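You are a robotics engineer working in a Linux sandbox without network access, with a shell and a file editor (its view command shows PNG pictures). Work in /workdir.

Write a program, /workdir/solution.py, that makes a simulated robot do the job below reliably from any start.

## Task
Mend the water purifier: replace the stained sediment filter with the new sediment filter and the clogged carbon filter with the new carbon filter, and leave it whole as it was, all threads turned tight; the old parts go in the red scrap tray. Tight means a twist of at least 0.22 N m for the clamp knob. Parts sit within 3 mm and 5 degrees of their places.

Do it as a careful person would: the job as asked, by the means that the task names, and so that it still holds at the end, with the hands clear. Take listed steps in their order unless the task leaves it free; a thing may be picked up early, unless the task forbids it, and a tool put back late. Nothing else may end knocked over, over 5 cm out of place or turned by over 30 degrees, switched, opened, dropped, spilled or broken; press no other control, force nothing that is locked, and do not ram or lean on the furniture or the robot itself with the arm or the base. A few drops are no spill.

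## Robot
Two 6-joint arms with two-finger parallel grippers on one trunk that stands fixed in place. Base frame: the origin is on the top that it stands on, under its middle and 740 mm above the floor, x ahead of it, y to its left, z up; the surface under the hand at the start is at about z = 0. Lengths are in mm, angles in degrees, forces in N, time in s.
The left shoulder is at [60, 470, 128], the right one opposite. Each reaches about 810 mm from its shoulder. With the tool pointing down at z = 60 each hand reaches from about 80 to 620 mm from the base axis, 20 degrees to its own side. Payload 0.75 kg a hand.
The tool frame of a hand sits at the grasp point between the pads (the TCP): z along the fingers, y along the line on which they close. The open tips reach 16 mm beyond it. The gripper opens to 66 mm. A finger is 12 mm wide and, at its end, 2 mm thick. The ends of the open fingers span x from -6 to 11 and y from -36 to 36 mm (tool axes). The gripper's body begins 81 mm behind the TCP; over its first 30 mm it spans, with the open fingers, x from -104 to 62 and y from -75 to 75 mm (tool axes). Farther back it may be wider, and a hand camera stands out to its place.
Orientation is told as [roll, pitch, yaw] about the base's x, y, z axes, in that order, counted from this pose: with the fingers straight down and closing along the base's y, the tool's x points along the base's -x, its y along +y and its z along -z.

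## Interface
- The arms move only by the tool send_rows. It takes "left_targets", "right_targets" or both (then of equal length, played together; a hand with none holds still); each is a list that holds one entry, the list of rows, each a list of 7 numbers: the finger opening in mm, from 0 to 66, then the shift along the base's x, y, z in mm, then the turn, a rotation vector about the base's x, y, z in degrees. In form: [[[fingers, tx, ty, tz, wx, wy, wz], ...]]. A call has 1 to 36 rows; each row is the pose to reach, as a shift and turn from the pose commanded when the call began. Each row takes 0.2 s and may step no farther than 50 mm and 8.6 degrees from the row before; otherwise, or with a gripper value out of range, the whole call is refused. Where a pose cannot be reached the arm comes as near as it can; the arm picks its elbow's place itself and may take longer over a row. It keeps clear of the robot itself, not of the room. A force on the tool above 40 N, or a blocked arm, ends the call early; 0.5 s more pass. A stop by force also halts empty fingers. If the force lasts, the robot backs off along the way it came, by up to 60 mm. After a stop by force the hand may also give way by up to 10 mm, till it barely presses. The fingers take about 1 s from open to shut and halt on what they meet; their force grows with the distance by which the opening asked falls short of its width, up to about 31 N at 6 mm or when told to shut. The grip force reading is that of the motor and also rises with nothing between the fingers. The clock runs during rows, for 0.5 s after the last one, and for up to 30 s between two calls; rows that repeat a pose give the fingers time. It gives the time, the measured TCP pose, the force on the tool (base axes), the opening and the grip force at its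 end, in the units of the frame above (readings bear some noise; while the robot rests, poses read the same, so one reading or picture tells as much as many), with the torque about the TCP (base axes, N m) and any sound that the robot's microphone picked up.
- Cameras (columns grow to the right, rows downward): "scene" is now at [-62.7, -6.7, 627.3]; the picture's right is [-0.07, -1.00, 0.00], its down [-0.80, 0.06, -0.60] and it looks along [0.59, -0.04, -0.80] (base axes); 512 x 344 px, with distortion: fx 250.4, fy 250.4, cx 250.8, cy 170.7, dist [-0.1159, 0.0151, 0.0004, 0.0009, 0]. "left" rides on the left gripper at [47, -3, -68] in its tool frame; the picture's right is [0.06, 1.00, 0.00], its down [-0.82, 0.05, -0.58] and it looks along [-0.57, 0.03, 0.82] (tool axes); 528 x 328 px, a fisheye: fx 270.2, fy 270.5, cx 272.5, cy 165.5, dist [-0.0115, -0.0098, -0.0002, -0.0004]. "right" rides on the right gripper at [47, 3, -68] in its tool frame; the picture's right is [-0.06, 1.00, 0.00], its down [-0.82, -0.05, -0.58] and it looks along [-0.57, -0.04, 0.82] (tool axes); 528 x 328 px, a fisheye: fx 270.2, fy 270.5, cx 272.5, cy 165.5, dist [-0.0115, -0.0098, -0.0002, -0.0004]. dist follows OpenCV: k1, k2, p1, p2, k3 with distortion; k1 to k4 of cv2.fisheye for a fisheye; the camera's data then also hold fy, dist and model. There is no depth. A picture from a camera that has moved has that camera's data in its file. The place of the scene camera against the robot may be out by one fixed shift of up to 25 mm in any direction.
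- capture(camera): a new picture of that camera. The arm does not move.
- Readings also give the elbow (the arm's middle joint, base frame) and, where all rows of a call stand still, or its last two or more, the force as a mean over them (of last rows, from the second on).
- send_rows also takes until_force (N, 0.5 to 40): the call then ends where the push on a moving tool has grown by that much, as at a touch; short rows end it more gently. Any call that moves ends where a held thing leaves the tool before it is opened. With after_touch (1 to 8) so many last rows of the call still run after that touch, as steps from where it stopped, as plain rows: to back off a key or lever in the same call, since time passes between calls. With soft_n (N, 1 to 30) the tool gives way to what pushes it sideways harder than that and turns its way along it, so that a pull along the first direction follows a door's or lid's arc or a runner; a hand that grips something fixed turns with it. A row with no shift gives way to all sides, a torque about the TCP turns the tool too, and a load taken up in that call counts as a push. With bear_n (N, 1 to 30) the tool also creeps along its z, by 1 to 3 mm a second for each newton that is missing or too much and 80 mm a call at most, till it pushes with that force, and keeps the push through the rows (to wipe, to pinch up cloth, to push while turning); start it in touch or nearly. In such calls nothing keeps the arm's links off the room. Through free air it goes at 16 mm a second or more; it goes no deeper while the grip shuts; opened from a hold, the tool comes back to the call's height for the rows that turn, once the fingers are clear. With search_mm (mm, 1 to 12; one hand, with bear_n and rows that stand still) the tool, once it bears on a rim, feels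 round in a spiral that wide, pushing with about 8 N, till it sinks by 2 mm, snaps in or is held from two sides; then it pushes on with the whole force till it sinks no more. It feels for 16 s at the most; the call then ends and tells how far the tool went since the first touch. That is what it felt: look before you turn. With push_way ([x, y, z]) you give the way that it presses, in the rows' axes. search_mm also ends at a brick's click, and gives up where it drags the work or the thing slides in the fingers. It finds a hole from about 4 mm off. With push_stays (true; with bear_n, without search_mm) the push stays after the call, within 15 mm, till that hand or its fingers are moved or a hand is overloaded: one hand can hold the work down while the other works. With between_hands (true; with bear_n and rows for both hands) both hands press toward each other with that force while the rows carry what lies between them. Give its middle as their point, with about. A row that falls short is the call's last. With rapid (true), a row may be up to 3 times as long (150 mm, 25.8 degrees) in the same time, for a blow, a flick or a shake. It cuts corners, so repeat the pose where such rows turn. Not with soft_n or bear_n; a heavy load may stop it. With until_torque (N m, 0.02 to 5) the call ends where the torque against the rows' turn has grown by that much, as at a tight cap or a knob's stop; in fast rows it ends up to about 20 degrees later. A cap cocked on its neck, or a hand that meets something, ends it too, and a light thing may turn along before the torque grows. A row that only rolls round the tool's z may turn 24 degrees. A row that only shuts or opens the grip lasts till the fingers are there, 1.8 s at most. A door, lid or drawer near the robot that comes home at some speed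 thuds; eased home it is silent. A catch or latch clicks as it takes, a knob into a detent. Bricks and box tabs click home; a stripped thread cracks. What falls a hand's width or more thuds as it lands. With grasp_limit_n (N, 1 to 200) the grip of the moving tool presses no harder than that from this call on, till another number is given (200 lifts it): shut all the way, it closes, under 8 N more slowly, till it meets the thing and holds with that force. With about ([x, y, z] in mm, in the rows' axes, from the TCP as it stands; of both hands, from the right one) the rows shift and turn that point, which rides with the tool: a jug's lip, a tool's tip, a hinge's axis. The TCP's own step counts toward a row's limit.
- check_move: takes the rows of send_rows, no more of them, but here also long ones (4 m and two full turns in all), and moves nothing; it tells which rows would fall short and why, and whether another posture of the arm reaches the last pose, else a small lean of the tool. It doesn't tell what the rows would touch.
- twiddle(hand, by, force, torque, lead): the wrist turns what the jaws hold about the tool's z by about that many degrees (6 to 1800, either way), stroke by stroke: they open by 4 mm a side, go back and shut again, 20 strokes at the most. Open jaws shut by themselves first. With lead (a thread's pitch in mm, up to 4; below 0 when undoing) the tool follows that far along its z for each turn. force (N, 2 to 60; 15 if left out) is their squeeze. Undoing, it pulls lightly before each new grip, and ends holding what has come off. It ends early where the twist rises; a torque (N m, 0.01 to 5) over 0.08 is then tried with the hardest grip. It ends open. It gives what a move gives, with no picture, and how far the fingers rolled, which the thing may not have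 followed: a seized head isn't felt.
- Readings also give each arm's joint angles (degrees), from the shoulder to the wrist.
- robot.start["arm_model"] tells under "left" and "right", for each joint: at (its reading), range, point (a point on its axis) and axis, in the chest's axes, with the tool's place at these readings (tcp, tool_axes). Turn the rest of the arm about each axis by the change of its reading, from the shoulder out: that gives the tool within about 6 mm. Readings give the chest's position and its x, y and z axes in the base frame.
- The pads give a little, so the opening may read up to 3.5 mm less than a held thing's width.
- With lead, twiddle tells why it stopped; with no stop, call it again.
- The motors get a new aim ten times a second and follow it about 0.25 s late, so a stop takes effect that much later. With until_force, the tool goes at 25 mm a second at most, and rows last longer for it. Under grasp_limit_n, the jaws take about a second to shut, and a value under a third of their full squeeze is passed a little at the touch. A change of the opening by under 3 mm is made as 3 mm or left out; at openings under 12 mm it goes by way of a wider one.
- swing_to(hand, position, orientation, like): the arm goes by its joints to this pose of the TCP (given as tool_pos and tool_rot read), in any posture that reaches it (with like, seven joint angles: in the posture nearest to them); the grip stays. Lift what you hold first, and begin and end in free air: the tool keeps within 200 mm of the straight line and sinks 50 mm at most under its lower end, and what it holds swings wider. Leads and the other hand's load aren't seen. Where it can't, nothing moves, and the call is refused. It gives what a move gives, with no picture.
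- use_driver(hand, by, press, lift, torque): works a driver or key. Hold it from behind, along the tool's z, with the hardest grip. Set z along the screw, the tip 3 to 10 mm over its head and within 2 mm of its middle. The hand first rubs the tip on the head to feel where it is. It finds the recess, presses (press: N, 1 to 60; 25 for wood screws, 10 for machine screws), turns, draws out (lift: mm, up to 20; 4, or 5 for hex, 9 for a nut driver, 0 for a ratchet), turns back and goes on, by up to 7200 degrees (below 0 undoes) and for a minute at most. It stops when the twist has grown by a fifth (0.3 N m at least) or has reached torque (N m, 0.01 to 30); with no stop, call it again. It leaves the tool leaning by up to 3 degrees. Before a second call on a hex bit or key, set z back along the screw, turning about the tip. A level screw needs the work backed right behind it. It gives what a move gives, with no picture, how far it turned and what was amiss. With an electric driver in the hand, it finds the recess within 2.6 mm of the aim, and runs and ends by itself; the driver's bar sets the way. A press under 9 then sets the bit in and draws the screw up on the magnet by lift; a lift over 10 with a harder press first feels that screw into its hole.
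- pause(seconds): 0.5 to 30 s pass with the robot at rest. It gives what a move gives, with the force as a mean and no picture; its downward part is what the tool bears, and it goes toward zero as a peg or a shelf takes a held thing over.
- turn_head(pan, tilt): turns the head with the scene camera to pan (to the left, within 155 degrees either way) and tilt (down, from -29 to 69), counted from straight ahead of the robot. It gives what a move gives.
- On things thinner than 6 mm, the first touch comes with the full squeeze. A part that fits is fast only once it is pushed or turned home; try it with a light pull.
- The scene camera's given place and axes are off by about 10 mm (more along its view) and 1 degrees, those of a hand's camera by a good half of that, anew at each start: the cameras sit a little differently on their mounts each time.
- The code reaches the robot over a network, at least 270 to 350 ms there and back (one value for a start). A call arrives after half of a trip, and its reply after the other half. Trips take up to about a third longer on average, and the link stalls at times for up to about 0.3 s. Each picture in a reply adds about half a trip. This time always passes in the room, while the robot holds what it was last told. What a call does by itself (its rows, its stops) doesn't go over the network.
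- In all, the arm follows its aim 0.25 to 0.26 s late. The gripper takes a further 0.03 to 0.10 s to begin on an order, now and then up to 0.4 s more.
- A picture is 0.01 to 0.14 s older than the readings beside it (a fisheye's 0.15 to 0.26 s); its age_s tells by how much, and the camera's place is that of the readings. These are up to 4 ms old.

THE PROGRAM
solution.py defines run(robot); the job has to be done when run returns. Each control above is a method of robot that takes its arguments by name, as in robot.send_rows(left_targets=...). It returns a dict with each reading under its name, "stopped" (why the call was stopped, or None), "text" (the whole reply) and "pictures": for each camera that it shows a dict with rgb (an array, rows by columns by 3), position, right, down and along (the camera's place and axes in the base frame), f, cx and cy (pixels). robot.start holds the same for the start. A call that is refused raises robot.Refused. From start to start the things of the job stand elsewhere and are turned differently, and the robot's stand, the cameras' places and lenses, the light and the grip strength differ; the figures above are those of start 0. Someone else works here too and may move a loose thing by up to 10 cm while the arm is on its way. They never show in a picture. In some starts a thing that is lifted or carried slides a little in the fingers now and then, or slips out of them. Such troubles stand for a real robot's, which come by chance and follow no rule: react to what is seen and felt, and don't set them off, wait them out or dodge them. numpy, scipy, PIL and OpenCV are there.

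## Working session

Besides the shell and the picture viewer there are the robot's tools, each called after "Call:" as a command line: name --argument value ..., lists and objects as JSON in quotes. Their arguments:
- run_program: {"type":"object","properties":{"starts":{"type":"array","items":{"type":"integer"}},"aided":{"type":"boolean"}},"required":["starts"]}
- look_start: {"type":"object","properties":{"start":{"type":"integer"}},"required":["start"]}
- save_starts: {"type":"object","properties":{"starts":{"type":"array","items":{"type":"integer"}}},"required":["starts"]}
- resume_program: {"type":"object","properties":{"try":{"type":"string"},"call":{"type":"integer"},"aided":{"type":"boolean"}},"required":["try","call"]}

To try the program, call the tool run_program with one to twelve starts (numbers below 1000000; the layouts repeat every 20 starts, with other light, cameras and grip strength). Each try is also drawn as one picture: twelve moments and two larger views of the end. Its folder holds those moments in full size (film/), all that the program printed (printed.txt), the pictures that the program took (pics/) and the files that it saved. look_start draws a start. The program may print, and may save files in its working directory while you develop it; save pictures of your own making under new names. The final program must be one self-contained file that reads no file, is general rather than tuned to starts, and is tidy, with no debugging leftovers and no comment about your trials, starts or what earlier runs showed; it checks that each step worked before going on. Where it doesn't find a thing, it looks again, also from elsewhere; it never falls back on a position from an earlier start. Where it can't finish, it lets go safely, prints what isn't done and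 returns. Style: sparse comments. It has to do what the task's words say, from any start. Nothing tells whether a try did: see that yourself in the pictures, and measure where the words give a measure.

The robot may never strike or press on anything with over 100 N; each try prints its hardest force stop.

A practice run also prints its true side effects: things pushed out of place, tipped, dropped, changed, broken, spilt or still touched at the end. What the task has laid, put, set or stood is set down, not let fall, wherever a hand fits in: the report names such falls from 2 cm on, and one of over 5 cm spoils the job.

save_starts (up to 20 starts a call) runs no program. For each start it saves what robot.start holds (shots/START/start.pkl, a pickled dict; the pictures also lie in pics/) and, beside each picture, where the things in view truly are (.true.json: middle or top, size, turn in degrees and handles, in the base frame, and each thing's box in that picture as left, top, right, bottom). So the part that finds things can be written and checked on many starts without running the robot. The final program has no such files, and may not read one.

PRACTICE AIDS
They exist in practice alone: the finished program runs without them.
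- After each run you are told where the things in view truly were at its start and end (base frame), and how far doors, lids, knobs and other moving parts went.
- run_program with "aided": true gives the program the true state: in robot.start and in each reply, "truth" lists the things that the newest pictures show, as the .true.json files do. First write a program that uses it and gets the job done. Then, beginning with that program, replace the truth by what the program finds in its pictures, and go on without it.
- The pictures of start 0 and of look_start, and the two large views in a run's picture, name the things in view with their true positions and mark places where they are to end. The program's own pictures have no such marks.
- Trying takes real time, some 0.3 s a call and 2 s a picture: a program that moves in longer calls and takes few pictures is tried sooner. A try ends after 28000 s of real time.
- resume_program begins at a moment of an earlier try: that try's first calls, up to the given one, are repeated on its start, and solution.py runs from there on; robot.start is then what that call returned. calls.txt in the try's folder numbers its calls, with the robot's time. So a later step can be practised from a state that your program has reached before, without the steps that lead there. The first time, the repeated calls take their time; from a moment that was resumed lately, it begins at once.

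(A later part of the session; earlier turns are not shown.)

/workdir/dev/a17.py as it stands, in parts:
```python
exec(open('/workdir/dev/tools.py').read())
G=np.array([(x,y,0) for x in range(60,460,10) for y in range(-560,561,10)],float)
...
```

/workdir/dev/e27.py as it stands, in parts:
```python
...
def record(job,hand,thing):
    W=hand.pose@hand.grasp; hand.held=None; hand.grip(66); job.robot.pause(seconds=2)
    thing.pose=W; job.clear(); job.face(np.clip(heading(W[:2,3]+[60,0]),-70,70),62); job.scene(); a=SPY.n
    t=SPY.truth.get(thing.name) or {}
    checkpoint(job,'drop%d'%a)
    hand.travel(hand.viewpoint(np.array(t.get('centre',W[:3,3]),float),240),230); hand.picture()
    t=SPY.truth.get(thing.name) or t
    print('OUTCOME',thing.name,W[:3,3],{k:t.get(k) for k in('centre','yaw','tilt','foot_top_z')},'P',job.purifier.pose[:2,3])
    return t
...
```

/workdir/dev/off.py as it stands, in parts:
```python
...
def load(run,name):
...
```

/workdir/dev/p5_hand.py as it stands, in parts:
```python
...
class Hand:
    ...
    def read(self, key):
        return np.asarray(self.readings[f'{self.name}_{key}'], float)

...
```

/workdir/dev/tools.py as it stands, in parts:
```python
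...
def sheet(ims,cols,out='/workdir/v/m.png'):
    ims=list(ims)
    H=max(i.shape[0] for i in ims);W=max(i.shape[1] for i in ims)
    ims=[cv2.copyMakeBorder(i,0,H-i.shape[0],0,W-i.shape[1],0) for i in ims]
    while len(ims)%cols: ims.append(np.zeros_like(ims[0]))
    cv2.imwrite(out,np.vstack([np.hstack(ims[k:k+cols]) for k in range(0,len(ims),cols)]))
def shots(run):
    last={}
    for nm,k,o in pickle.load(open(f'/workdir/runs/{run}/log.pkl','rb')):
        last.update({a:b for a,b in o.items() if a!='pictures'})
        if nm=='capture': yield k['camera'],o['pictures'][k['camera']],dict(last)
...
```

Call:
run_program --starts '[0,1,2,4,6,7,8,9]' --aided true

```text
start 0: the program ran to its end; ended at 319 s after 128 calls; force stops 0; side effects: none; picture: runs/039_start0/film.png
truly, at the start (base frame, mm): water purifier middle [245.0, -114.0, 83.0], turned -132.0 degrees; new sediment filter middle [299.0, 289.0, 54.0], turned -87.0 degrees; new carbon filter middle [302.0, 217.0, 54.0], turned -87.0 degrees; membrane filter middle [267.0, -147.0, 76.0], turned -132.0 degrees; mineral filter middle [318.0, -91.0, 76.0], turned -132.0 degrees; purifier cover middle [264.0, -94.0, 164.0], turned -132.0 degrees; stained sediment filter middle [261.0, -40.0, 76.0], turned -132.0 degrees; clogged carbon filter middle [210.0, -96.0, 76.0], turned -132.0 degrees; scrap top [302.0, -334.0, 4.0], turned -90.0 degrees; red scrap tray middle [302.0, -334.0, 15.0], turned -90.0 degrees; blue shorts middle [461.0, 478.0, 34.0], its own corners (two of the hem, then the upper outer ends) [[471.0, 524.0, 1.0], [342.0, 515.0, 1.0], [343.0, 410.0, 6.0], [491.0, 385.0, 2.0]], the middle of its top edge [385.0, 458.0, 1.0], 18% lying open; purple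 spares tray middle [300.0, 253.0, 7.0], turned -87.0 degrees; purifier leaflet middle [549.0, -86.0, 133.0], turned -90.0 degrees
truly, at the end (base frame, mm): water purifier middle [245.0, -114.0, 83.0], turned -132.0 degrees; new sediment filter middle [299.0, 289.0, 54.0], turned -87.0 degrees; new carbon filter middle [302.0, 217.0, 54.0], turned -87.0 degrees; membrane filter middle [267.0, -148.0, 76.0], turned -131.0 degrees; filter head middle [264.0, -94.0, 136.0], turned -131.0 degrees; purifier cover middle [13.0, 232.0, 39.0], turned -154.0 degrees; clamp knob middle [236.0, -23.0, 145.0], turned -155.0 degrees; stained sediment filter middle [261.0, -40.0, 76.0], turned -132.0 degrees; clogged carbon filter middle [210.0, -97.0, 76.0], turned -132.0 degrees; scrap top [302.0, -334.0, 4.0], turned -90.0 degrees; purple spares tray middle [300.0, 253.0, 7.0], turned -87.0 degrees; red scrap tray middle [302.0, -334.0, 15.0], turned -90.0 degrees; blue shorts middle [461.0, 478.0, 34.0], its own corners (two of the hem, then the upper outer ends) [[471.0, 524.0, 1.0], [342.0, 515.0, 1.0], [343.0, 410.0, 6.0], [491.0, 385.0, 2.0]], the middle of its top edge [385.0, 458.0, 1.0], 18% lying open; purifier leaflet middle [549.0, -86.0, 133.0], turned -90.0 degrees
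................................................................................................................................................................................................................................................................................................................................................................................................................................................................................................................................................................................................................................................................................................................................................................................................................................................................................................................................................................................................................................................................................................................................................................................................................................................................................................................................................................................................................................................................................................................................................................................................................................................................................................................................................................................................................................................................................................................................................................................................................................................................................................................................................................................................................................................................................................................................................................................................................................................................................................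...................................................................................................

start 1: the program ran to its end; ended at 322 s after 124 calls; force stops 0; side effects: none; picture: runs/039_start1/film.png
truly, at the start (base frame, mm): water purifier middle [259.0, -27.0, 83.0], turned -49.0 degrees; new sediment filter middle [346.0, 339.0, 54.0], turned -90.0 degrees; new carbon filter middle [346.0, 267.0, 54.0], turned -90.0 degrees; mineral filter middle [245.0, 48.0, 76.0], turned -49.0 degrees; purifier cover middle [241.0, -6.0, 164.0], turned -49.0 degrees; stained sediment filter middle [188.0, -2.0, 76.0], turned -49.0 degrees; clogged carbon filter middle [238.0, -59.0, 76.0], turned -49.0 degrees; scrap top [324.0, -295.0, 4.0], turned -111.0 degrees; red scrap tray middle [324.0, -295.0, 15.0], turned -111.0 degrees; purple spares tray middle [346.0, 303.0, 7.0], turned -90.0 degrees; purifier leaflet middle [545.0, -5.0, 133.0], turned -89.0 degrees
truly, at the end (base frame, mm): water purifier middle [259.0, -27.0, 83.0], turned -49.0 degrees; new sediment filter middle [346.0, 339.0, 54.0], turned -90.0 degrees; new carbon filter middle [346.0, 267.0, 54.0], turned -90.0 degrees; mineral filter middle [245.0, 48.0, 76.0], turned -49.0 degrees; filter head middle [242.0, -5.0, 136.0], turned -49.0 degrees; purifier cover middle [18.0, 232.0, 39.0], turned -87.0 degrees; clamp knob middle [217.0, -47.0, 145.0], turned 30.0 degrees; stained sediment filter middle [188.0, -2.0, 76.0], turned -49.0 degrees; clogged carbon filter middle [237.0, -60.0, 76.0], turned -49.0 degrees; scrap top [324.0, -295.0, 4.0], turned -111.0 degrees; purple spares tray middle [346.0, 303.0, 7.0], turned -90.0 degrees; blue shorts middle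 [461.0, 528.0, 34.0], its own corners (two of the hem, then the upper outer ends) [[471.0, 574.0, 1.0], [342.0, 565.0, 1.0], [343.0, 460.0, 6.0], [491.0, 435.0, 2.0]], the middle of its top edge [385.0, 508.0, 1.0], 18% lying open; purifier leaflet middle [545.0, -5.0, 133.0], turned -89.0 degrees; red scrap tray middle [324.0, -295.0, 15.0], turned -111.0 degrees
................................................................................................................................................................................................................................................................................................................................................................................................................................................................................................................................................................................................................................................................................................................................................................................................................................................................................................................................................................................................................................................................................................................................................................................................................................................................................................................................................................................................................................................................................................................................................................................................................................................................................................................................................................................................................................................................................................................................................................................................................................................................................................................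...................................................................................................................................................................................................................................................................................................................................................................................................................................................................................

start 2: the program ran to its end; ended at 320 s after 122 calls; force stops 0; side effects: none; picture: runs/039_start2/film.png
truly, at the start (base frame, mm): water purifier middle [251.0, -89.0, 83.0], turned -39.0 degrees; new sediment filter middle [286.0, 212.0, 54.0], turned 13.0 degrees; new carbon filter middle [350.0, 154.0, 54.0], turned -57.0 degrees; membrane filter middle [283.0, -66.0, 76.0], turned -39.0 degrees; mineral filter middle [224.0, -18.0, 76.0], turned -39.0 degrees; purifier cover middle [229.0, -72.0, 164.0], turned -39.0 degrees; stained sediment filter middle [176.0, -77.0, 76.0], turned -39.0 degrees; clogged carbon filter middle [235.0, -125.0, 76.0], turned -39.0 degrees; scrap top [284.0, -423.0, 4.0], turned -52.0 degrees; blue shorts middle [461.0, 428.0, 34.0], its own corners (two of the hem, then the upper outer ends) [[471.0, 474.0, 1.0], [342.0, 465.0, 1.0], [343.0, 360.0, 6.0], [491.0, 335.0, 2.0]], the middle of its top edge [385.0, 408.0, 1.0], 18% lying open; red scrap tray middle [284.0, -423.0, 15.0], turned -52.0 degrees; purifier leaflet middle [562.0, -103.0, 133.0], turned -88.0 degrees; purple spares tray middle [330.0, 185.0, 7.0], turned -57.0 degrees
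truly, at the end (base frame, mm): water purifier middle [251.0, -89.0, 83.0], turned -39.0 degrees; new sediment filter middle [286.0, 212.0, 54.0], turned 13.0 degrees; new carbon filter middle [350.0, 154.0, 54.0], turned -57.0 degrees; membrane filter middle [283.0, -67.0, 76.0], turned -39.0 degrees; mineral filter middle [224.0, -18.0, 76.0], turned -39.0 degrees; filter head middle [229.0, -72.0, 136.0], turned -40.0 degrees; purifier cover middle [12.0, 227.0, 39.0], turned -93.0 degrees; clamp knob middle [217.0, -124.0, 151.0], turned -3.0 degrees; stained sediment filter middle [176.0, -77.0, 76.0], turned -39.0 degrees; clogged carbon filter middle [235.0, -125.0, 76.0], turned -39.0 degrees; scrap top [284.0, -423.0, 4.0], turned -52.0 degrees; blue shorts middle [461.0, 428.0, 34.0], its own corners (two of the hem, then the upper outer ends) [[471.0, 474.0, 1.0], [342.0, 465.0, 1.0], [343.0, 360.0, 6.0], [491.0, 335.0, 2.0]], the middle of its top edge [385.0, 408.0, 1.0], 18% lying open; purple spares tray middle [330.0, 185.0, 7.0], turned -57.0 degrees; purifier leaflet middle [562.0, -103.0, 133.0], turned -88.0 degrees; red scrap tray middle [284.0, -423.0, 15.0], turned -52.0 degrees
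................................................................................................................................................................................................................................................................................................................................................................................................................................................................................................................................................................................................................................................................................................................................................................................................................................................................................................................................................................................................................................................................................................................................................................................................................................................................................................................................................................................................................................................................................................................................................................................................................................................................................................................................................................................................................................................................................................................................................................................................................................................................................................................................................................................................................................................................................................................................................................................................................................................................................................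...................................................................................................

start 4: the program ran to its end; ended at 454 s after 177 calls; force stops 0; side effects: wp head is still touched; picture: runs/039_start4/film.png
truly, at the start (base frame, mm): water purifier middle [289.0, 56.0, 83.0], turned -82.0 degrees; new sediment filter middle [285.0, 332.0, 54.0], turned -94.0 degrees; new carbon filter middle [281.0, 261.0, 54.0], turned -94.0 degrees; membrane filter middle [328.0, 52.0, 76.0], turned -82.0 degrees; mineral filter middle [318.0, 127.0, 76.0], turned -82.0 degrees; filter head middle [285.0, 84.0, 135.0], turned -82.0 degrees; purifier cover middle [285.0, 84.0, 164.0], turned -82.0 degrees; stained sediment filter middle [242.0, 116.0, 76.0], turned -82.0 degrees; clogged carbon filter middle [253.0, 41.0, 76.0], turned -82.0 degrees; scrap top [226.0, -266.0, 4.0], turned -82.0 degrees; purple spares tray middle [283.0, 296.0, 7.0], turned -94.0 degrees; red scrap tray middle [226.0, -266.0, 15.0], turned -82.0 degrees; blue shorts middle [411.0, 528.0, 34.0], its own corners (two of the hem, then the upper outer ends) [[421.0, 574.0, 1.0], [292.0, 565.0, 1.0], [293.0, 461.0, 6.0], [441.0, 435.0, 2.0]], the middle of its top edge [335.0, 508.0, 1.0], 18% lying open; purifier leaflet middle [504.0, -56.0, 133.0], turned -89.0 degrees
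truly, at the end (base frame, mm): water purifier middle [289.0, 56.0, 83.0], turned -82.0 degrees; new sediment filter middle [286.0, 333.0, 54.0], turned -94.0 degrees; new carbon filter middle [281.0, 261.0, 54.0], turned -94.0 degrees; membrane filter middle [328.0, 52.0, 76.0], turned -82.0 degrees; mineral filter middle [318.0, 127.0, 76.0], turned -82.0 degrees; filter head middle [92.0, 115.0, 20.0], turned -83.0 degrees; purifier cover middle [24.0, -170.0, 39.0], turned 1.0 degrees; clamp knob middle [15.0, 87.0, 11.0], turned 95.0 degrees; stained sediment filter middle [172.0, 223.0, 22.0], turned 57.0 degrees; clogged carbon filter middle [158.0, -75.0, 22.0], turned -43.0 degrees; scrap top [226.0, -266.0, 4.0], turned -82.0 degrees; red scrap tray middle [226.0, -266.0, 15.0], turned -82.0 degrees; purple spares tray middle [283.0, 297.0, 7.0], turned -94.0 degrees; blue shorts middle [411.0, 528.0, 34.0], its own corners (two of the hem, then the upper outer ends) [[421.0, 574.0, 1.0], [292.0, 565.0, 1.0], [293.0, 461.0, 6.0], [441.0, 435.0, 2.0]], the middle of its top edge [335.0, 508.0, 1.0], 18% lying open; purifier leaflet middle [504.0, -56.0, 133.0], turned -89.0 degrees
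................................................................................................................................................................................................................................................................................................................................................................................................................................................................................................................................................................................................................................................................................................................................................................................................................................................................................................................................................................................................................................................................................................................................................................................................................................................................................................................................................................................................................................................................................................................................................................................................................................................................................................................................................................................................................................................................................................................................................................................................................................................................................................................................................................................................................................................................................................................................................................................................................................................................................................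...................................................................................................

start 6: the program ran to its end; ended at 256 s after 98 calls; force stops 0; side effects: none; picture: runs/039_start6/film.png
truly, at the start (base frame, mm): water purifier middle [252.0, -22.0, 83.0], turned -125.0 degrees; new sediment filter middle [385.0, 326.0, 54.0], turned -81.0 degrees; new carbon filter middle [397.0, 255.0, 54.0], turned -81.0 degrees; purifier cover middle [268.0, 1.0, 164.0], turned -125.0 degrees; stained sediment filter middle [258.0, 53.0, 76.0], turned -125.0 degrees; clogged carbon filter middle [215.0, -9.0, 76.0], turned -125.0 degrees; scrap top [330.0, -288.0, 4.0], turned -113.0 degrees; red scrap tray middle [330.0, -288.0, 15.0], turned -113.0 degrees; purple spares tray middle [391.0, 291.0, 7.0], turned -81.0 degrees; purifier leaflet middle [612.0, 96.0, 133.0], turned -88.0 degrees
truly, at the end (base frame, mm): water purifier middle [252.0, -22.0, 83.0], turned -125.0 degrees; new sediment filter middle [385.0, 326.0, 54.0], turned -81.0 degrees; new carbon filter middle [397.0, 255.0, 54.0], turned -81.0 degrees; membrane filter middle [278.0, -52.0, 76.0], turned -125.0 degrees; filter head middle [268.0, 1.0, 136.0], turned -125.0 degrees; purifier cover middle [20.0, 228.0, 39.0], turned 180.0 degrees; clamp knob middle [268.0, 1.0, 170.0], turned 175.0 degrees; stained sediment filter middle [258.0, 53.0, 76.0], turned -125.0 degrees; clogged carbon filter middle [215.0, -9.0, 76.0], turned -125.0 degrees; scrap top [330.0, -288.0, 4.0], turned -113.0 degrees; purple spares tray middle [391.0, 291.0, 7.0], turned -81.0 degrees; red scrap tray middle [330.0, -288.0, 15.0], turned -113.0 degrees; blue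 shorts middle [511.0, 528.0, 34.0], its own corners (two of the hem, then the upper outer ends) [[521.0, 574.0, 1.0], [392.0, 565.0, 1.0], [393.0, 460.0, 6.0], [541.0, 435.0, 2.0]], the middle of its top edge [435.0, 508.0, 1.0], 18% lying open
..........................................................................................................................................................................................................................................................................................................................................................................................................................................................................................................................................................................................................................................................................................................................................................................................................................................................................................................................................................................................................................................................................................................................................................................................................................................................................................................................................................................................................................................................................................................................................................................................................................................................................................................................................................................................................................................................................................................................................................................................................................................................................................................................................................................................................................................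.........................................................................................................................................................................................................................................................................................................................................................

start 7: the program ran to its end; ended at 453 s after 175 calls; force stops 0; side effects: wp head is still touched; picture: runs/039_start7/film.png
truly, at the start (base frame, mm): water purifier middle [283.0, -64.0, 83.0], turned -55.0 degrees; new sediment filter middle [376.0, 289.0, 54.0], turned -86.0 degrees; new carbon filter middle [360.0, 218.0, 54.0], turned -52.0 degrees; mineral filter middle [276.0, 12.0, 76.0], turned -55.0 degrees; purifier cover middle [267.0, -41.0, 164.0], turned -55.0 degrees; stained sediment filter middle [214.0, -32.0, 76.0], turned -55.0 degrees; clogged carbon filter middle [258.0, -94.0, 76.0], turned -55.0 degrees; scrap top [375.0, -345.0, 4.0], turned -80.0 degrees; blue shorts middle [511.0, 478.0, 34.0], its own corners (two of the hem, then the upper outer ends) [[521.0, 524.0, 1.0], [392.0, 515.0, 1.0], [393.0, 410.0, 6.0], [541.0, 385.0, 2.0]], the middle of its top edge [435.0, 458.0, 1.0], 18% lying open; red scrap tray middle [375.0, -345.0, 15.0], turned -80.0 degrees; purple spares tray middle [379.0, 253.0, 7.0], turned -86.0 degrees; purifier leaflet middle [589.0, -97.0, 133.0], turned -87.0 degrees
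truly, at the end (base frame, mm): water purifier middle [283.0, -64.0, 83.0], turned -55.0 degrees; new sediment filter middle [376.0, 289.0, 54.0], turned -86.0 degrees; new carbon filter middle [360.0, 218.0, 54.0], turned -52.0 degrees; membrane filter middle [320.0, -50.0, 76.0], turned -55.0 degrees; mineral filter middle [276.0, 12.0, 76.0], turned -55.0 degrees; filter head middle [72.0, -91.0, 19.0], turned -72.0 degrees; purifier cover middle [10.0, 232.0, 39.0], turned -93.0 degrees; clamp knob middle [147.0, -355.0, 11.0], turned -111.0 degrees; stained sediment filter middle [132.0, -67.0, 48.0], turned 53.0 degrees; clogged carbon filter middle [394.0, -212.0, 22.0], turned 171.0 degrees; scrap top [375.0, -346.0, 4.0], turned -80.0 degrees; red scrap tray middle [375.0, -346.0, 15.0], turned -80.0 degrees; purifier leaflet middle [589.0, -97.0, 133.0], turned -87.0 degrees; purple spares tray middle [379.0, 253.0, 7.0], turned -86.0 degrees; blue shorts middle [511.0, 478.0, 34.0], its own corners (two of the hem, then the upper outer ends) [[521.0, 524.0, 1.0], [392.0, 515.0, 1.0], [393.0, 410.0, 6.0], [541.0, 385.0, 2.0]], the middle of its top edge [435.0, 458.0, 1.0], 18% lying open
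................................................................................................................................................................................................................................................................................................................................................................................................................................................................................................................................................................................................................................................................................................................................................................................................................................................................................................................................................................................................................................................................................................................................................................................................................................................................................................................................................................................................................................................................................................................................................................................................................................................................................................................................................................................................................................................................................................................................................................................................................................................................................................................................................................................................................................................................................................................................................................................................................................................................................................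...................................................................................................

start 8: the program ran to its end; ended at 438 s after 169 calls; force stops 0; side effects: none; picture: runs/039_start8/film.png
truly, at the start (base frame, mm): water purifier middle [231.0, -2.0, 83.0], turned -42.0 degrees; new sediment filter middle [338.0, 330.0, 54.0], turned -77.0 degrees; new carbon filter middle [369.0, 257.0, 54.0], turned -73.0 degrees; membrane filter middle [265.0, 19.0, 76.0], turned -42.0 degrees; mineral filter middle [208.0, 70.0, 76.0], turned -42.0 degrees; purifier cover middle [211.0, 17.0, 164.0], turned -42.0 degrees; stained sediment filter middle [157.0, 14.0, 76.0], turned -42.0 degrees; clogged carbon filter middle [213.0, -37.0, 76.0], turned -42.0 degrees; scrap top [462.0, -217.0, 4.0], turned -91.0 degrees; purple spares tray middle [359.0, 292.0, 7.0], turned -73.0 degrees; red scrap tray middle [462.0, -217.0, 15.0], turned -91.0 degrees; purifier leaflet middle [609.0, 93.0, 133.0], turned -85.0 degrees
truly, at the end (base frame, mm): water purifier middle [231.0, -2.0, 83.0], turned -42.0 degrees; new sediment filter middle [338.0, 330.0, 54.0], turned -77.0 degrees; new carbon filter middle [369.0, 257.0, 54.0], turned -73.0 degrees; membrane filter middle [265.0, 19.0, 76.0], turned -42.0 degrees; mineral filter middle [208.0, 70.0, 76.0], turned -42.0 degrees; filter head middle [80.0, 215.0, 17.0], turned 110.0 degrees; purifier cover middle [24.0, -233.0, 39.0], turned 1.0 degrees; clamp knob middle [67.0, 37.0, 11.0], turned -118.0 degrees; stained sediment filter middle [85.0, 116.0, 22.0], turned -71.0 degrees; clogged carbon filter middle [213.0, -37.0, 76.0], turned -43.0 degrees; scrap top [462.0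, -217.0, 4.0], turned -91.0 degrees; purple spares tray middle [359.0, 292.0, 7.0], turned -73.0 degrees; red scrap tray middle [462.0, -217.0, 15.0], turned -91.0 degrees; blue shorts middle [511.0, 528.0, 34.0], its own corners (two of the hem, then the upper outer ends) [[521.0, 574.0, 1.0], [392.0, 565.0, 1.0], [393.0, 460.0, 6.0], [541.0, 435.0, 2.0]], the middle of its top edge [435.0, 508.0, 1.0], 18% lying open
........................................................................................................................................................................................................................................................................................................................................................................................................................................................................................................................................................................................................................................................................................................................................................................................................................................................................................................................................................................................................................................................................................................................................................................................................................................................................................................................................................................................................................................................................................................................................................................................................................................................................................................................................................................................................................................................................................................................................................................................................................................................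...........................................................................................................................................................................................................................................................................................................................................................................................................................................................................................................................................

start 9: the program ran to its end; ended at 473 s after 179 calls; force stops 0; side effects: wp old sediment was dropped, not set down; picture: runs/039_start9/film.png
truly, at the start (base frame, mm): water purifier middle [289.0, -34.0, 83.0], turned -120.0 degrees; new sediment filter middle [358.0, 323.0, 54.0], turned -88.0 degrees; new carbon filter middle [361.0, 251.0, 54.0], turned -88.0 degrees; purifier cover middle [303.0, -10.0, 164.0], turned -120.0 degrees; stained sediment filter middle [289.0, 42.0, 76.0], turned -120.0 degrees; clogged carbon filter middle [251.0, -24.0, 76.0], turned -120.0 degrees; scrap top [428.0, -292.0, 4.0], turned -61.0 degrees; purple spares tray middle [360.0, 287.0, 7.0], turned -88.0 degrees; red scrap tray middle [428.0, -292.0, 15.0], turned -61.0 degrees; purifier leaflet middle [611.0, 97.0, 133.0], turned -91.0 degrees
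truly, at the end (base frame, mm): water purifier middle [289.0, -34.0, 83.0], turned -120.0 degrees; new sediment filter middle [358.0, 323.0, 54.0], turned -88.0 degrees; new carbon filter middle [361.0, 251.0, 54.0], turned -88.0 degrees; membrane filter middle [316.0, -62.0, 76.0], turned -120.0 degrees; mineral filter middle [355.0, 3.0, 76.0], turned -120.0 degrees; filter head middle [162.0, 56.0, 17.0], turned -119.0 degrees; purifier cover middle [38.0, -225.0, 39.0], turned -96.0 degrees; clamp knob middle [87.0, 306.0, 11.0], turned -165.0 degrees; stained sediment filter middle [242.0, 166.0, 22.0], turned -157.0 degrees; clogged carbon filter middle [251.0, -23.0, 76.0], turned -117.0 degrees; scrap top [428.0, -292.0, 4.0], turned -61.0 degrees; purple spares tray middle [360.0, 287.0, 7.0], turned -88.0 degrees; red scrap tray middle [428.0, -292.0, 15.0], turned -61.0 degrees; blue shorts middle [511.0, 528.0, 34.0], its own corners (two of the hem, then the upper outer ends) [[521.0, 574.0, 1.0], [392.0, 565.0, 1.0], [393.0, 460.0, 6.0], [541.0, 435.0, 2.0]], the middle of its top edge [435.0, 508.0, 1.0], 18% lying open; purifier leaflet middle [611.0, 97.0, 133.0], turned -91.0 degrees
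................................................................................................................................................................................................................................................................................................................................................................................................................................................................................................................................................................................................................................................................................................................................................................................................................................................................................................................................................................................................................................................................................................................................................................................................................................................................................................................................................................................................................................................................................................................................................................................................................................................................................................................................................................................................................................................................................................................................................................................................................................................................................................................................................................................................................................................................................................................................................................................................................................................................................................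...................................................................................................
```

```bash
cd /workdir; for s in 0 1 2 4 6 7 8 9; do grep -hE "DIST|OUTCOME|TROUBLE" runs/039_start$s/printed.txt | sed "s/DIST \([0-9]*\).*/$s d\1/" | paste - - | sed "s/OUTCOME//; s/'//g; s/\.0//g; s/ filter//; s/foot_top_z//"; done; python3 - <<'EOF'
exec(open('/workdir/dev/tools.py').read())
ims=[]
for s in (0,1,2,4,6,7,8,9):
    L=pickle.load(open(f'runs/039_start{s}/log.pkl','rb'))
    for n in sorted(int(f.split('drop')[1].split('_')[0]) for f in glob.glob(f'runs/039_start{s}/ck_drop*')):
        o=[x for x in L[n:] if x[0]=='capture'][0]
        im=list(o[2]['pictures'].values())[0]['rgb'][10:230,150:400,::-1].copy(); cv2.putText(im,f'{s}:{n}',(3,15),0,.5,(0,255,255),1); ims.append(im)
sheet(ims,6)
EOF
```

```text
0 d106	 clamp knob [193.4  44.3 147.1] {centre: [244, -21, 145], yaw: -161, tilt: 0, : [134, 155]} P [263.5 -92.6]
0 d63	 head [260.1 -94.  180. ] {centre: [264, -94, 136], yaw: -131, tilt: 0, : [119, 152]} P [261.2 -95.1]
1 d37	 clamp knob [234.8 -63.8 164.6] {centre: [211, -49, 145], yaw: 28, tilt: 180, : [134, 155]} P [250.9  -8.3]
1 d71	 head [234.1 -51.2 174.9] {centre: [242, -5, 136], yaw: -49, tilt: 0, : [119, 152]} P [250.1 -10.6]
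2 d63	 clamp knob [ 232.3 -152.9  154.9] {centre: [219, -122, 151], yaw: -3, tilt: 90, : [127, 174]} P [246.7 -78.8]
2 d84	 head [ 202.  -134.   182.2] {centre: [229, -72, 136], yaw: -40, tilt: 0, : [119, 152]} P [243.2 -81.6]
4 d117	 clamp knob [202.  -47.4 144.6] {centre: [250, 26, 145], yaw: -145, tilt: 0, : [134, 155]} P [280.6  75.4]
4 d93	 head [231.2 128.7 183.5] {centre: [95, 116, 17], yaw: -92, tilt: 178, : [-2, 37]} P [275.8  78.7]
4 d85	 stained sediment [155.8 120.3  45.3] {centre: [172, 223, 22], yaw: 57, tilt: 90, : [-3, 47]} P [280.5  74.2]
4 d78	 clogged carbon [212.4 -24.2  52.6] {centre: [158, -75, 22], yaw: -43, tilt: 90, : [-5, 49]} P [280.   87.4]
6 d13	 clamp knob [259.3 -41.  168.4] {centre: [268, 1, 170], yaw: 175, tilt: 0, : [159, 180]} P [279.2   1.3]
7 d28	 clamp knob [256.  -94.7 169. ] {centre: [245, -79, 145], yaw: 33, tilt: 180, : [134, 155]} P [274.5 -41.2]
7 d131	 head [ 209.2 -127.   157. ] {centre: [75, -86, 18], yaw: -69, tilt: 176, : [-5, 40]} P [274.2 -50.6]
7 d138	 stained sediment [ 196.3 -135.5   54.4] {centre: [132, -72, 50], yaw: 40, tilt: 82, : [19, 80]} P [273.9 -47.5]
7 d71	 clogged carbon [ 256.9 -142.4   57.4] {centre: [394, -212, 22], yaw: 171, tilt: 90, : [0, 44]} P [274.4 -48.6]
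8 d90	 clamp knob [199.4 146.  148.1] {centre: [205, 67, 145], yaw: -94, tilt: 0, : [134, 155]} P [208.4  11.6]
8 d88	 head [193.9  84.5 175.3] {centre: [80, 212, 17], yaw: 116, tilt: 180, : [0, 33]} P [207.3  18.1]
8 d69	 stained sediment [112.8  17.6  52.8] {centre: [85, 116, 22], yaw: -71, tilt: 90, : [-8, 51]} P [207.2  17.2]
8 d34	 clogged carbon [210.1 -68.3  56.9] {centre: [213, -37, 76], yaw: -43, tilt: 0, : [26, 126]} P [208.9  18.5]
9 d61	 clamp knob [255.9  81.8 159.9] {centre: [287, 24, 145], yaw: -169, tilt: 0, : [134, 155]} P [303.4 -16.4]
9 d111	 head [255.3  54.3 175.9] {centre: [162, 56, 17], yaw: -119, tilt: 180, : [0, 33]} P [300.1 -12.1]
9 d77	 stained sediment [233.6  80.1  53.4] {centre: [242, 166, 22], yaw: -157, tilt: 90, : [-9, 53]} P [302.6 -16.1]
9 d34	 clogged carbon [205.6 -25.1  55.6] {centre: [251, -23, 76], yaw: -117, tilt: 0, : [26, 126]} P [285.7   4.5]
```

View /workdir/v/m.png

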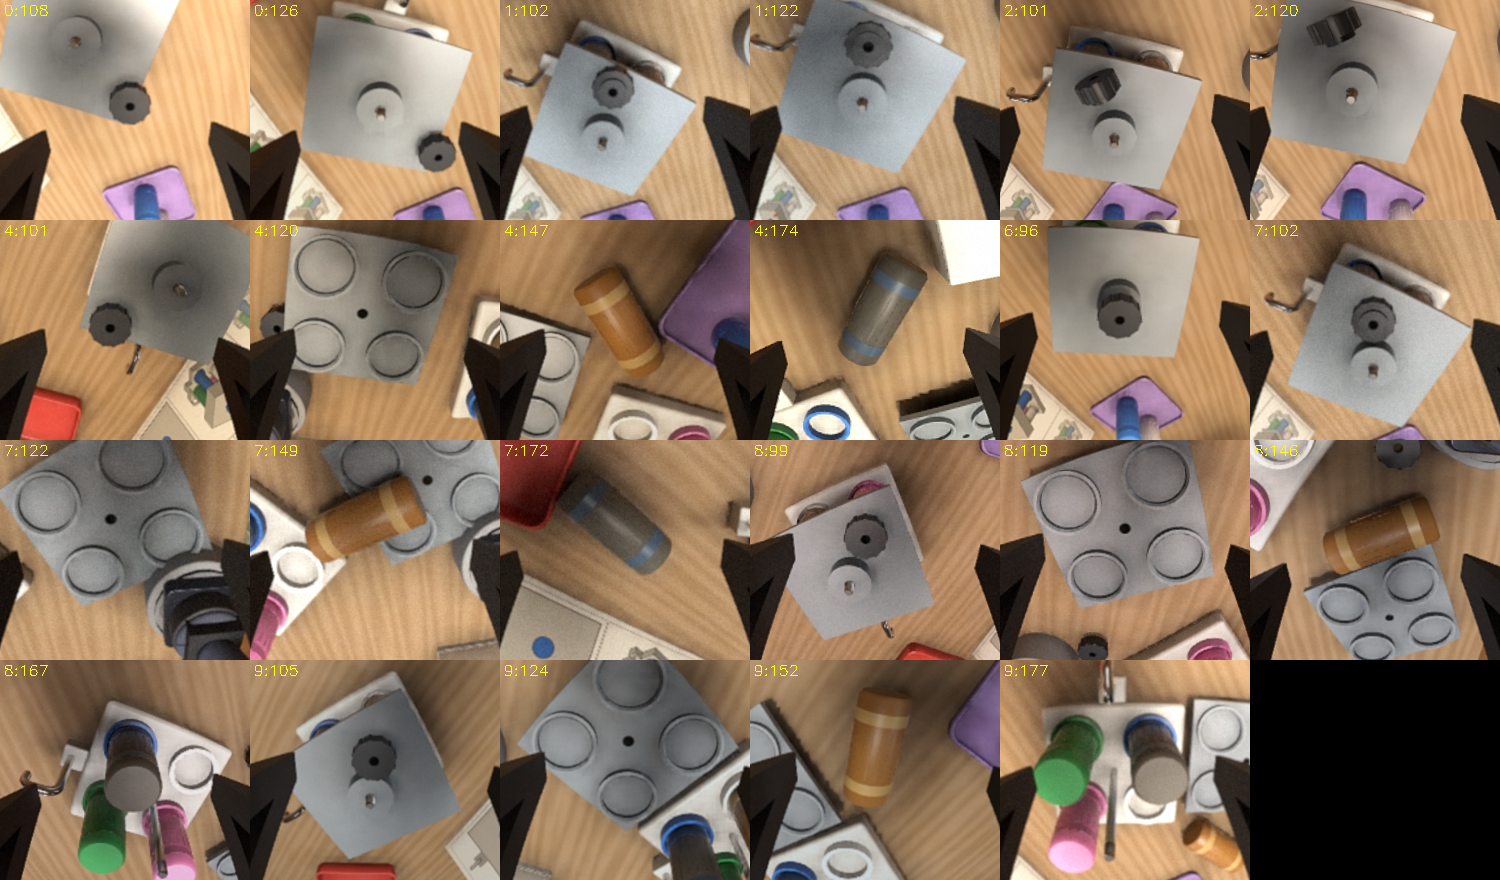

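```bash
cd /workdir && ls && ls dev && wc -l dev/p*_*.py dev/dbg.py && cat mk.sh && cat dev/p0_head.py dev/p1_geom.py dev/p2_pic.py
```

```text
__pycache__
dev
kin.py
mk.sh
mont.py
old
pics
runs
shots
solution.py
start0
v
a1.py
a10.py
a11.py
a12.py
a13.py
a14.py
a15.py
a16.py
a17.py
a2.py
a3.py
a4.py
a5.py
a6.py
a7.py
a8.py
a9.py
calls.py
cam.py
dbg.py
e1.py
e10.py
e11.py
e12.py
e13.py
e14.py
e15.py
e16.py
e17.py
e18.py
e19.py
e2.py
e20.py
e21.py
e22.py
e23.py
e24.py
e25.py
e26.py
e27.py
e3.py
e4.py
e5.py
e6.py
e7.py
e8.py
e9.py
f1.py
lib0.py
off.py
ov.py
p0_head.py
p1_geom.py
p2_pic.py
p3_fit.py
p4_parts.py
p5_hand.py
p6_job.py
p7_steps.py
pr.sh
sub.py
tools.py
trace.py
zoom.py
   15 dev/p0_head.py
  113 dev/p1_geom.py
  114 dev/p2_pic.py
  284 dev/p3_fit.py
   60 dev/p4_parts.py
  242 dev/p5_hand.py
  284 dev/p6_job.py
  336 dev/p7_steps.py
  110 dev/dbg.py
 1558 total
#!/bin/bash
# mk.sh script [run checkpoint-name]
cd /workdir; cat dev/p[0-9]_*.py dev/dbg.py > solution.py
if [ -n "$2" ]; then f=$(ls runs/$2/ck_$3_*.pkl | tail -1); n=${f##*_}; n=${n%.pkl}; echo "CALL0=$n" >> solution.py; echo "STATE='$(base64 -w0 $f)'" >> solution.py; echo "resume runs/$2 call $n"; fi
cat dev/$1.py >> solution.py; python3 -m py_compile solution.py
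"""Replace the sediment and carbon filters of the water purifier.

Poses are 4 x 4 matrices in mm; angles are in degrees. The arms' readings are too coarse for this
job, so every part is measured in the hand's camera by fitting its outline to the picture.
"""
import copy
import functools
import itertools

import cv2
import numpy as np
from scipy import ndimage
from scipy.optimize import least_squares
from scipy.spatial.transform import Rotation

# ---------------------------------------------------------------- geometry

X, Y, Z = np.eye(3)
DOWN = np.diag([-1.0, 1.0, -1.0])
SHOULDER = {'left': np.array([60.0, 470.0, 128.0]), 'right': np.array([60.0, -470.0, 128.0])}
OTHER = {'left': 'right', 'right': 'left'}
WRIST_TO_TCP = 199.7
ARM_SPAN = 605.9
JOINT_RANGE = np.array([-150, -95, 8, -110, 22, -165]), np.array([150, 64, 172, 110, 120, 165])
WORK_AREA = np.array([-30.0, -480]), np.array([570.0, 480])
inv = np.linalg.inv
norm = np.linalg.norm


def rot(vector):
    return cv2.Rodrigues(np.radians(np.asarray(vector, float)))[0]


def rotvec(R):
    return np.degrees(Rotation.from_matrix(R).as_rotvec())


def pose(p=(0, 0, 0), R=None):
    T = np.eye(4)
    T[:3, 3] = p
    if R is not None:
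        T[:3, :3] = R
    return T


def upright(x, y, z=0.0, yaw=0.0):
    return pose((x, y, z), rot(Z * yaw))


def shifted(T, by):
    return pose(by) @ T


def apply(T, points):
    return np.asarray(points, float) @ T[:3, :3].T + T[:3, 3]


def unit(v):
    return v / (norm(v, axis=-1, keepdims=True) + 1e-12)


def wrap(angle, period=360.0):
    return (angle + period / 2) % period - period / 2


def heading(v):
    return np.degrees(np.arctan2(v[1], v[0]))


def yaw_of(T):
    return heading(T[:3, 0])


def lean_of(T):
    return np.degrees(np.arccos(np.clip(T[2, 2], -1, 1)))


def align(a, b):
    """The smallest rotation that takes direction a to direction b."""
    axis = np.cross(a, b)
    return rot(unit(axis) * np.degrees(np.arctan2(norm(axis), np.dot(a, b))))


def bearing(hand, p):
    return heading(np.asarray(p)[:2] - SHOULDER[hand][:2])


def pointing(yaw, tilt=0.0):
    """Fingers down, their tips swung forward by tilt along the heading yaw."""
    return rot(Z * yaw) @ rot(-Y * tilt) @ DOWN


def slack(hand, T):
    """How far the wrist is from the arm's full stretch at this tool pose."""
    return ARM_SPAN - norm(T[:3, 3] - T[:3, 2] * WRIST_TO_TCP - SHOULDER[hand])


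def joints(hand, T):
    """The six joint angles of a tool pose, elbow up."""
    wrist = T[:3, 3] - T[:3, 2] * WRIST_TO_TCP - SHOULDER[hand]
    upper, crank = np.hypot(59.6, 300), np.degrees(np.arctan2(59.6, 300))
    bend = np.arccos(np.clip((wrist @ wrist - upper ** 2 - 300 ** 2) / (600 * upper), -1, 1))
    raised = np.arctan2(norm(wrist[:2]), wrist[2]) - np.arctan2(300 * np.sin(bend), upper + 300 * np.cos(bend))
    forearm = rot(Z * heading(wrist)) @ rot(Y * np.degrees(raised + bend))
    return np.array([heading(wrist), np.degrees(raised) - crank, np.degrees(bend) + crank,
                     *Rotation.from_matrix(forearm.T @ T[:3, :3]).as_euler('ZYZ', degrees=True)])


def tool_at(hand, q):
    upper = rot(Z * q[0]) @ rot(Y * q[1])
    forearm = upper @ rot(Y * q[2])
    R = forearm @ rot(Z * q[3]) @ rot(Y * q[4]) @ rot(Z * q[5])
    return pose(SHOULDER[hand] + upper @ [59.6, 0, 300] + forearm[:, 2] * 300 + R[:, 2] * WRIST_TO_TCP, R)


def spin_of(hand, T):
    """The tool's turn about the vertical, counted from the arm's own plane."""
    flat = align(T[:3, 2], -Z) @ T[:3, :3]
    return wrap(heading(-flat[:, 0]) - bearing(hand, T[:3, 3] - T[:3, 2] * WRIST_TO_TCP))


def between(hand, A, B, share):
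    """A pose on the straight way from A to B that keeps the wrist within its range."""
    p, z = A[:3, 3] + (B[:3, 3] - A[:3, 3]) * share, unit(A[:3, 2] + (B[:3, 2] - A[:3, 2]) * share)
    first, last = (bearing(hand, T[:3, 3] - T[:3, 2] * WRIST_TO_TCP) + spin_of(hand, T) for T in (A, B))
    return pose(p, align(-Z, z) @ pointing(first + (last - first) * share))


# ---------------------------------------------------------------- pictures

# Hue and its tolerance, then the ranges of saturation and of brightness.
TINTS = {'blue': (214, 14, 0.3, 1, 0.12, 1), 'red': (2, 9, 0.33, 1, 0.2, 1), 'purple': (290, 32, 0.15, 0.5, 0.25, 1),
         'green': (132, 25, 0.25, 1, 0.08, 1), 'pink': (322, 22, 0.14, 0.7, 0.2, 1), 'brown': (27, 12, 0.3, 1, 0.08, 1),
         'white': (0, 180, 0, 0.2, 0.5, 1), 'grey': (0, 180, 0, 0.22, 0.14, 0.9), 'black': (0, 180, 0, 0.35, 0, 0.6)}


class Picture:
    def __init__(self, data):
        self.rgb = data['rgb'].astype(np.float32)
        self.smooth = cv2.GaussianBlur(self.rgb, (0, 0), 0.8)
        self.focal = np.array([data['f'], data['fy']])
        self.centre = np.array([data['cx'], data['cy']])
        self.dist = np.asarray(data['dist'], float)
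        self.fisheye = data['model'] == 'fisheye'
        u, _, vt = np.linalg.svd(np.array([data['right'], data['down'], data['along']]).T)
        self.pose = pose(data['position'], u @ vt)
        self.size = self.rgb.shape[1::-1]
        cols, rows = np.meshgrid(np.arange(self.size[0]), np.arange(self.size[1]))
        radius = np.hypot(cols - self.centre[0], rows - self.centre[1])
        self.clear = (cols > 2) & (rows > 2) & (cols < self.size[0] - 3) & (rows < self.size[1] - 3)
        if self.fisheye:
            self.clear &= radius < 268

    def project(self, P):
        """Camera frame to pixels."""
        k = self.dist
        if self.fisheye:
            r = np.hypot(P[..., 0], P[..., 1]) + 1e-9
            angle = np.arctan2(r, P[..., 2])
            t = np.minimum(angle, 1.4) ** 2
            gain = angle * (1 + t * (k[0] + t * (k[1] + t * (k[2] + t * k[3])))) / r
        else:
            depth = np.maximum(P[..., 2], 1.0)
            t = np.minimum((P[..., 0] ** 2 + P[..., 1] ** 2) / depth ** 2, 3.0)
            gain = (1 + t * (k[0] + t * (k[1] + t * k[4]))) / depth
        return P[..., :2] * gain[..., None] * self.focal + self.centre

    def rays(self, pixels):
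        """Pixels to unit directions in the camera frame."""
        xy = (np.asarray(pixels, float) - self.centre) / self.focal
        seen = norm(xy, axis=-1) + 1e-9
        k = self.dist if self.fisheye else self.dist[[0, 1, 4, 4]] * [1, 1, 1, 0]
        r = seen
        for _ in range(12):
            t = r * r
            r = seen / (1 + t * (k[0] + t * (k[1] + t * (k[2] + t * k[3]))))
        angle = r if self.fisheye else np.arctan(r)
        return np.concatenate([xy * (np.sin(angle) / seen)[..., None], np.cos(angle)[..., None]], -1)

    def shows(self, uv):
        cols = np.clip(np.rint(uv[..., 0]).astype(int), 0, self.size[0] - 1)
        rows = np.clip(np.rint(uv[..., 1]).astype(int), 0, self.size[1] - 1)
        return self.clear[rows, cols]

    def colours(self, uv):
        flat = np.asarray(uv, np.float32).reshape(len(uv), -1, 2)
        found = cv2.remap(self.smooth, flat, None, cv2.INTER_LINEAR, borderMode=cv2.BORDER_REPLICATE)
        return found.reshape(*np.shape(uv)[:-1], 3)

    def outline(self, points, tangents):
        """Pixels and picture normals of edge points given in the camera frame."""
        uv = self.project(points)
        along = unit(self.project(points + 0.2 * tangents) - uv)
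        return uv, along[:, ::-1] * [1, -1]

    def crossings(self, uv, normals, reach, sign=0):
        """Offsets and strengths (0 to 1) of the picture's edges along each normal."""
        steps = np.arange(-reach - 1, reach + 1.01, 0.5)
        line = uv[:, None] + steps[:, None] * normals[:, None]
        aside = normals[:, None, ::-1] * [1.5, -1.5]
        profile = (self.colours(line) + self.colours(line + aside) + self.colours(line - aside)) / 3
        change = profile[:, 2:] - profile[:, :-2]
        slope = norm(change, axis=-1)
        slope[np.reshape(sign, (-1, 1)) * change.sum(-1) < 0] = 0
        before, at, after = slope[:, :-2], slope[:, 1:-1], slope[:, 2:]
        peak = (at >= before) & (at > after) & self.shows(line[:, 2:-2])
        offsets = steps[2:-2] + 0.25 * (before - after) / np.minimum(before - 2 * at + after, -1e-6) * peak
        contrast = np.maximum(at - 1.5, 0) / (profile[:, 2:-2].mean(-1) + 30)
        return offsets, peak * contrast / (contrast + 0.08)

    def tints(self):
        """How well each pixel matches each tint, from 0 to 1."""
        hue, saturation, value = cv2.split(cv2.cvtColor(self.smooth / 255, cv2.COLOR_RGB2HSV))
        saturation = saturation * np.minimum(value / 0.15, 1)
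        beyond = [np.max([(np.abs(wrap(hue - middle)) - tolerance) / 10, (pale - saturation) / 0.08,
                          (saturation - deep) / 0.08, (dark - value) / 0.1, (value - bright) / 0.12], 0)
                  for middle, tolerance, pale, deep, dark, bright in TINTS.values()]
        return np.where(self.clear, np.clip(1 - np.array(beyond), 0, 1), 0.35)

    def sample(self, maps, layers, points):
        """Values of stacked maps at points given in the camera frame."""
        uv = np.rint(self.project(points.astype(np.float32))).astype(int)
        return maps[layers, np.clip(uv[..., 1], 0, self.size[1] - 1), np.clip(uv[..., 0], 0, self.size[0] - 1)]

    def edge_maps(self):
        """Nearness to an edge, for each of eight directions of its normal."""
        soft = cv2.GaussianBlur(self.rgb, (0, 0), 1.2)
        dx, dy = (cv2.Sobel(soft, cv2.CV_32F, i, 1 - i, scale=1 / 8) for i in (1, 0))
        light = soft.mean(-1) + 30
        maps = []
        for a in np.arange(8) * np.pi / 8:
            across = norm(dx * np.cos(a) + dy * np.sin(a), axis=-1)
            along = norm(dy * np.cos(a) - dx * np.sin(a), axis=-1)
            contrast = (np.maximum(across - 1.5 * along - 1.0, 0) / light).astype(np.float32)
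            strength = contrast / (contrast + 0.06) * self.clear
            strength = cv2.GaussianBlur(cv2.dilate(strength, np.ones((3, 3))), (0, 0), 1.5)
            maps.append(np.where(self.clear, strength, 0.2))
        return np.array(maps, np.float32)
```

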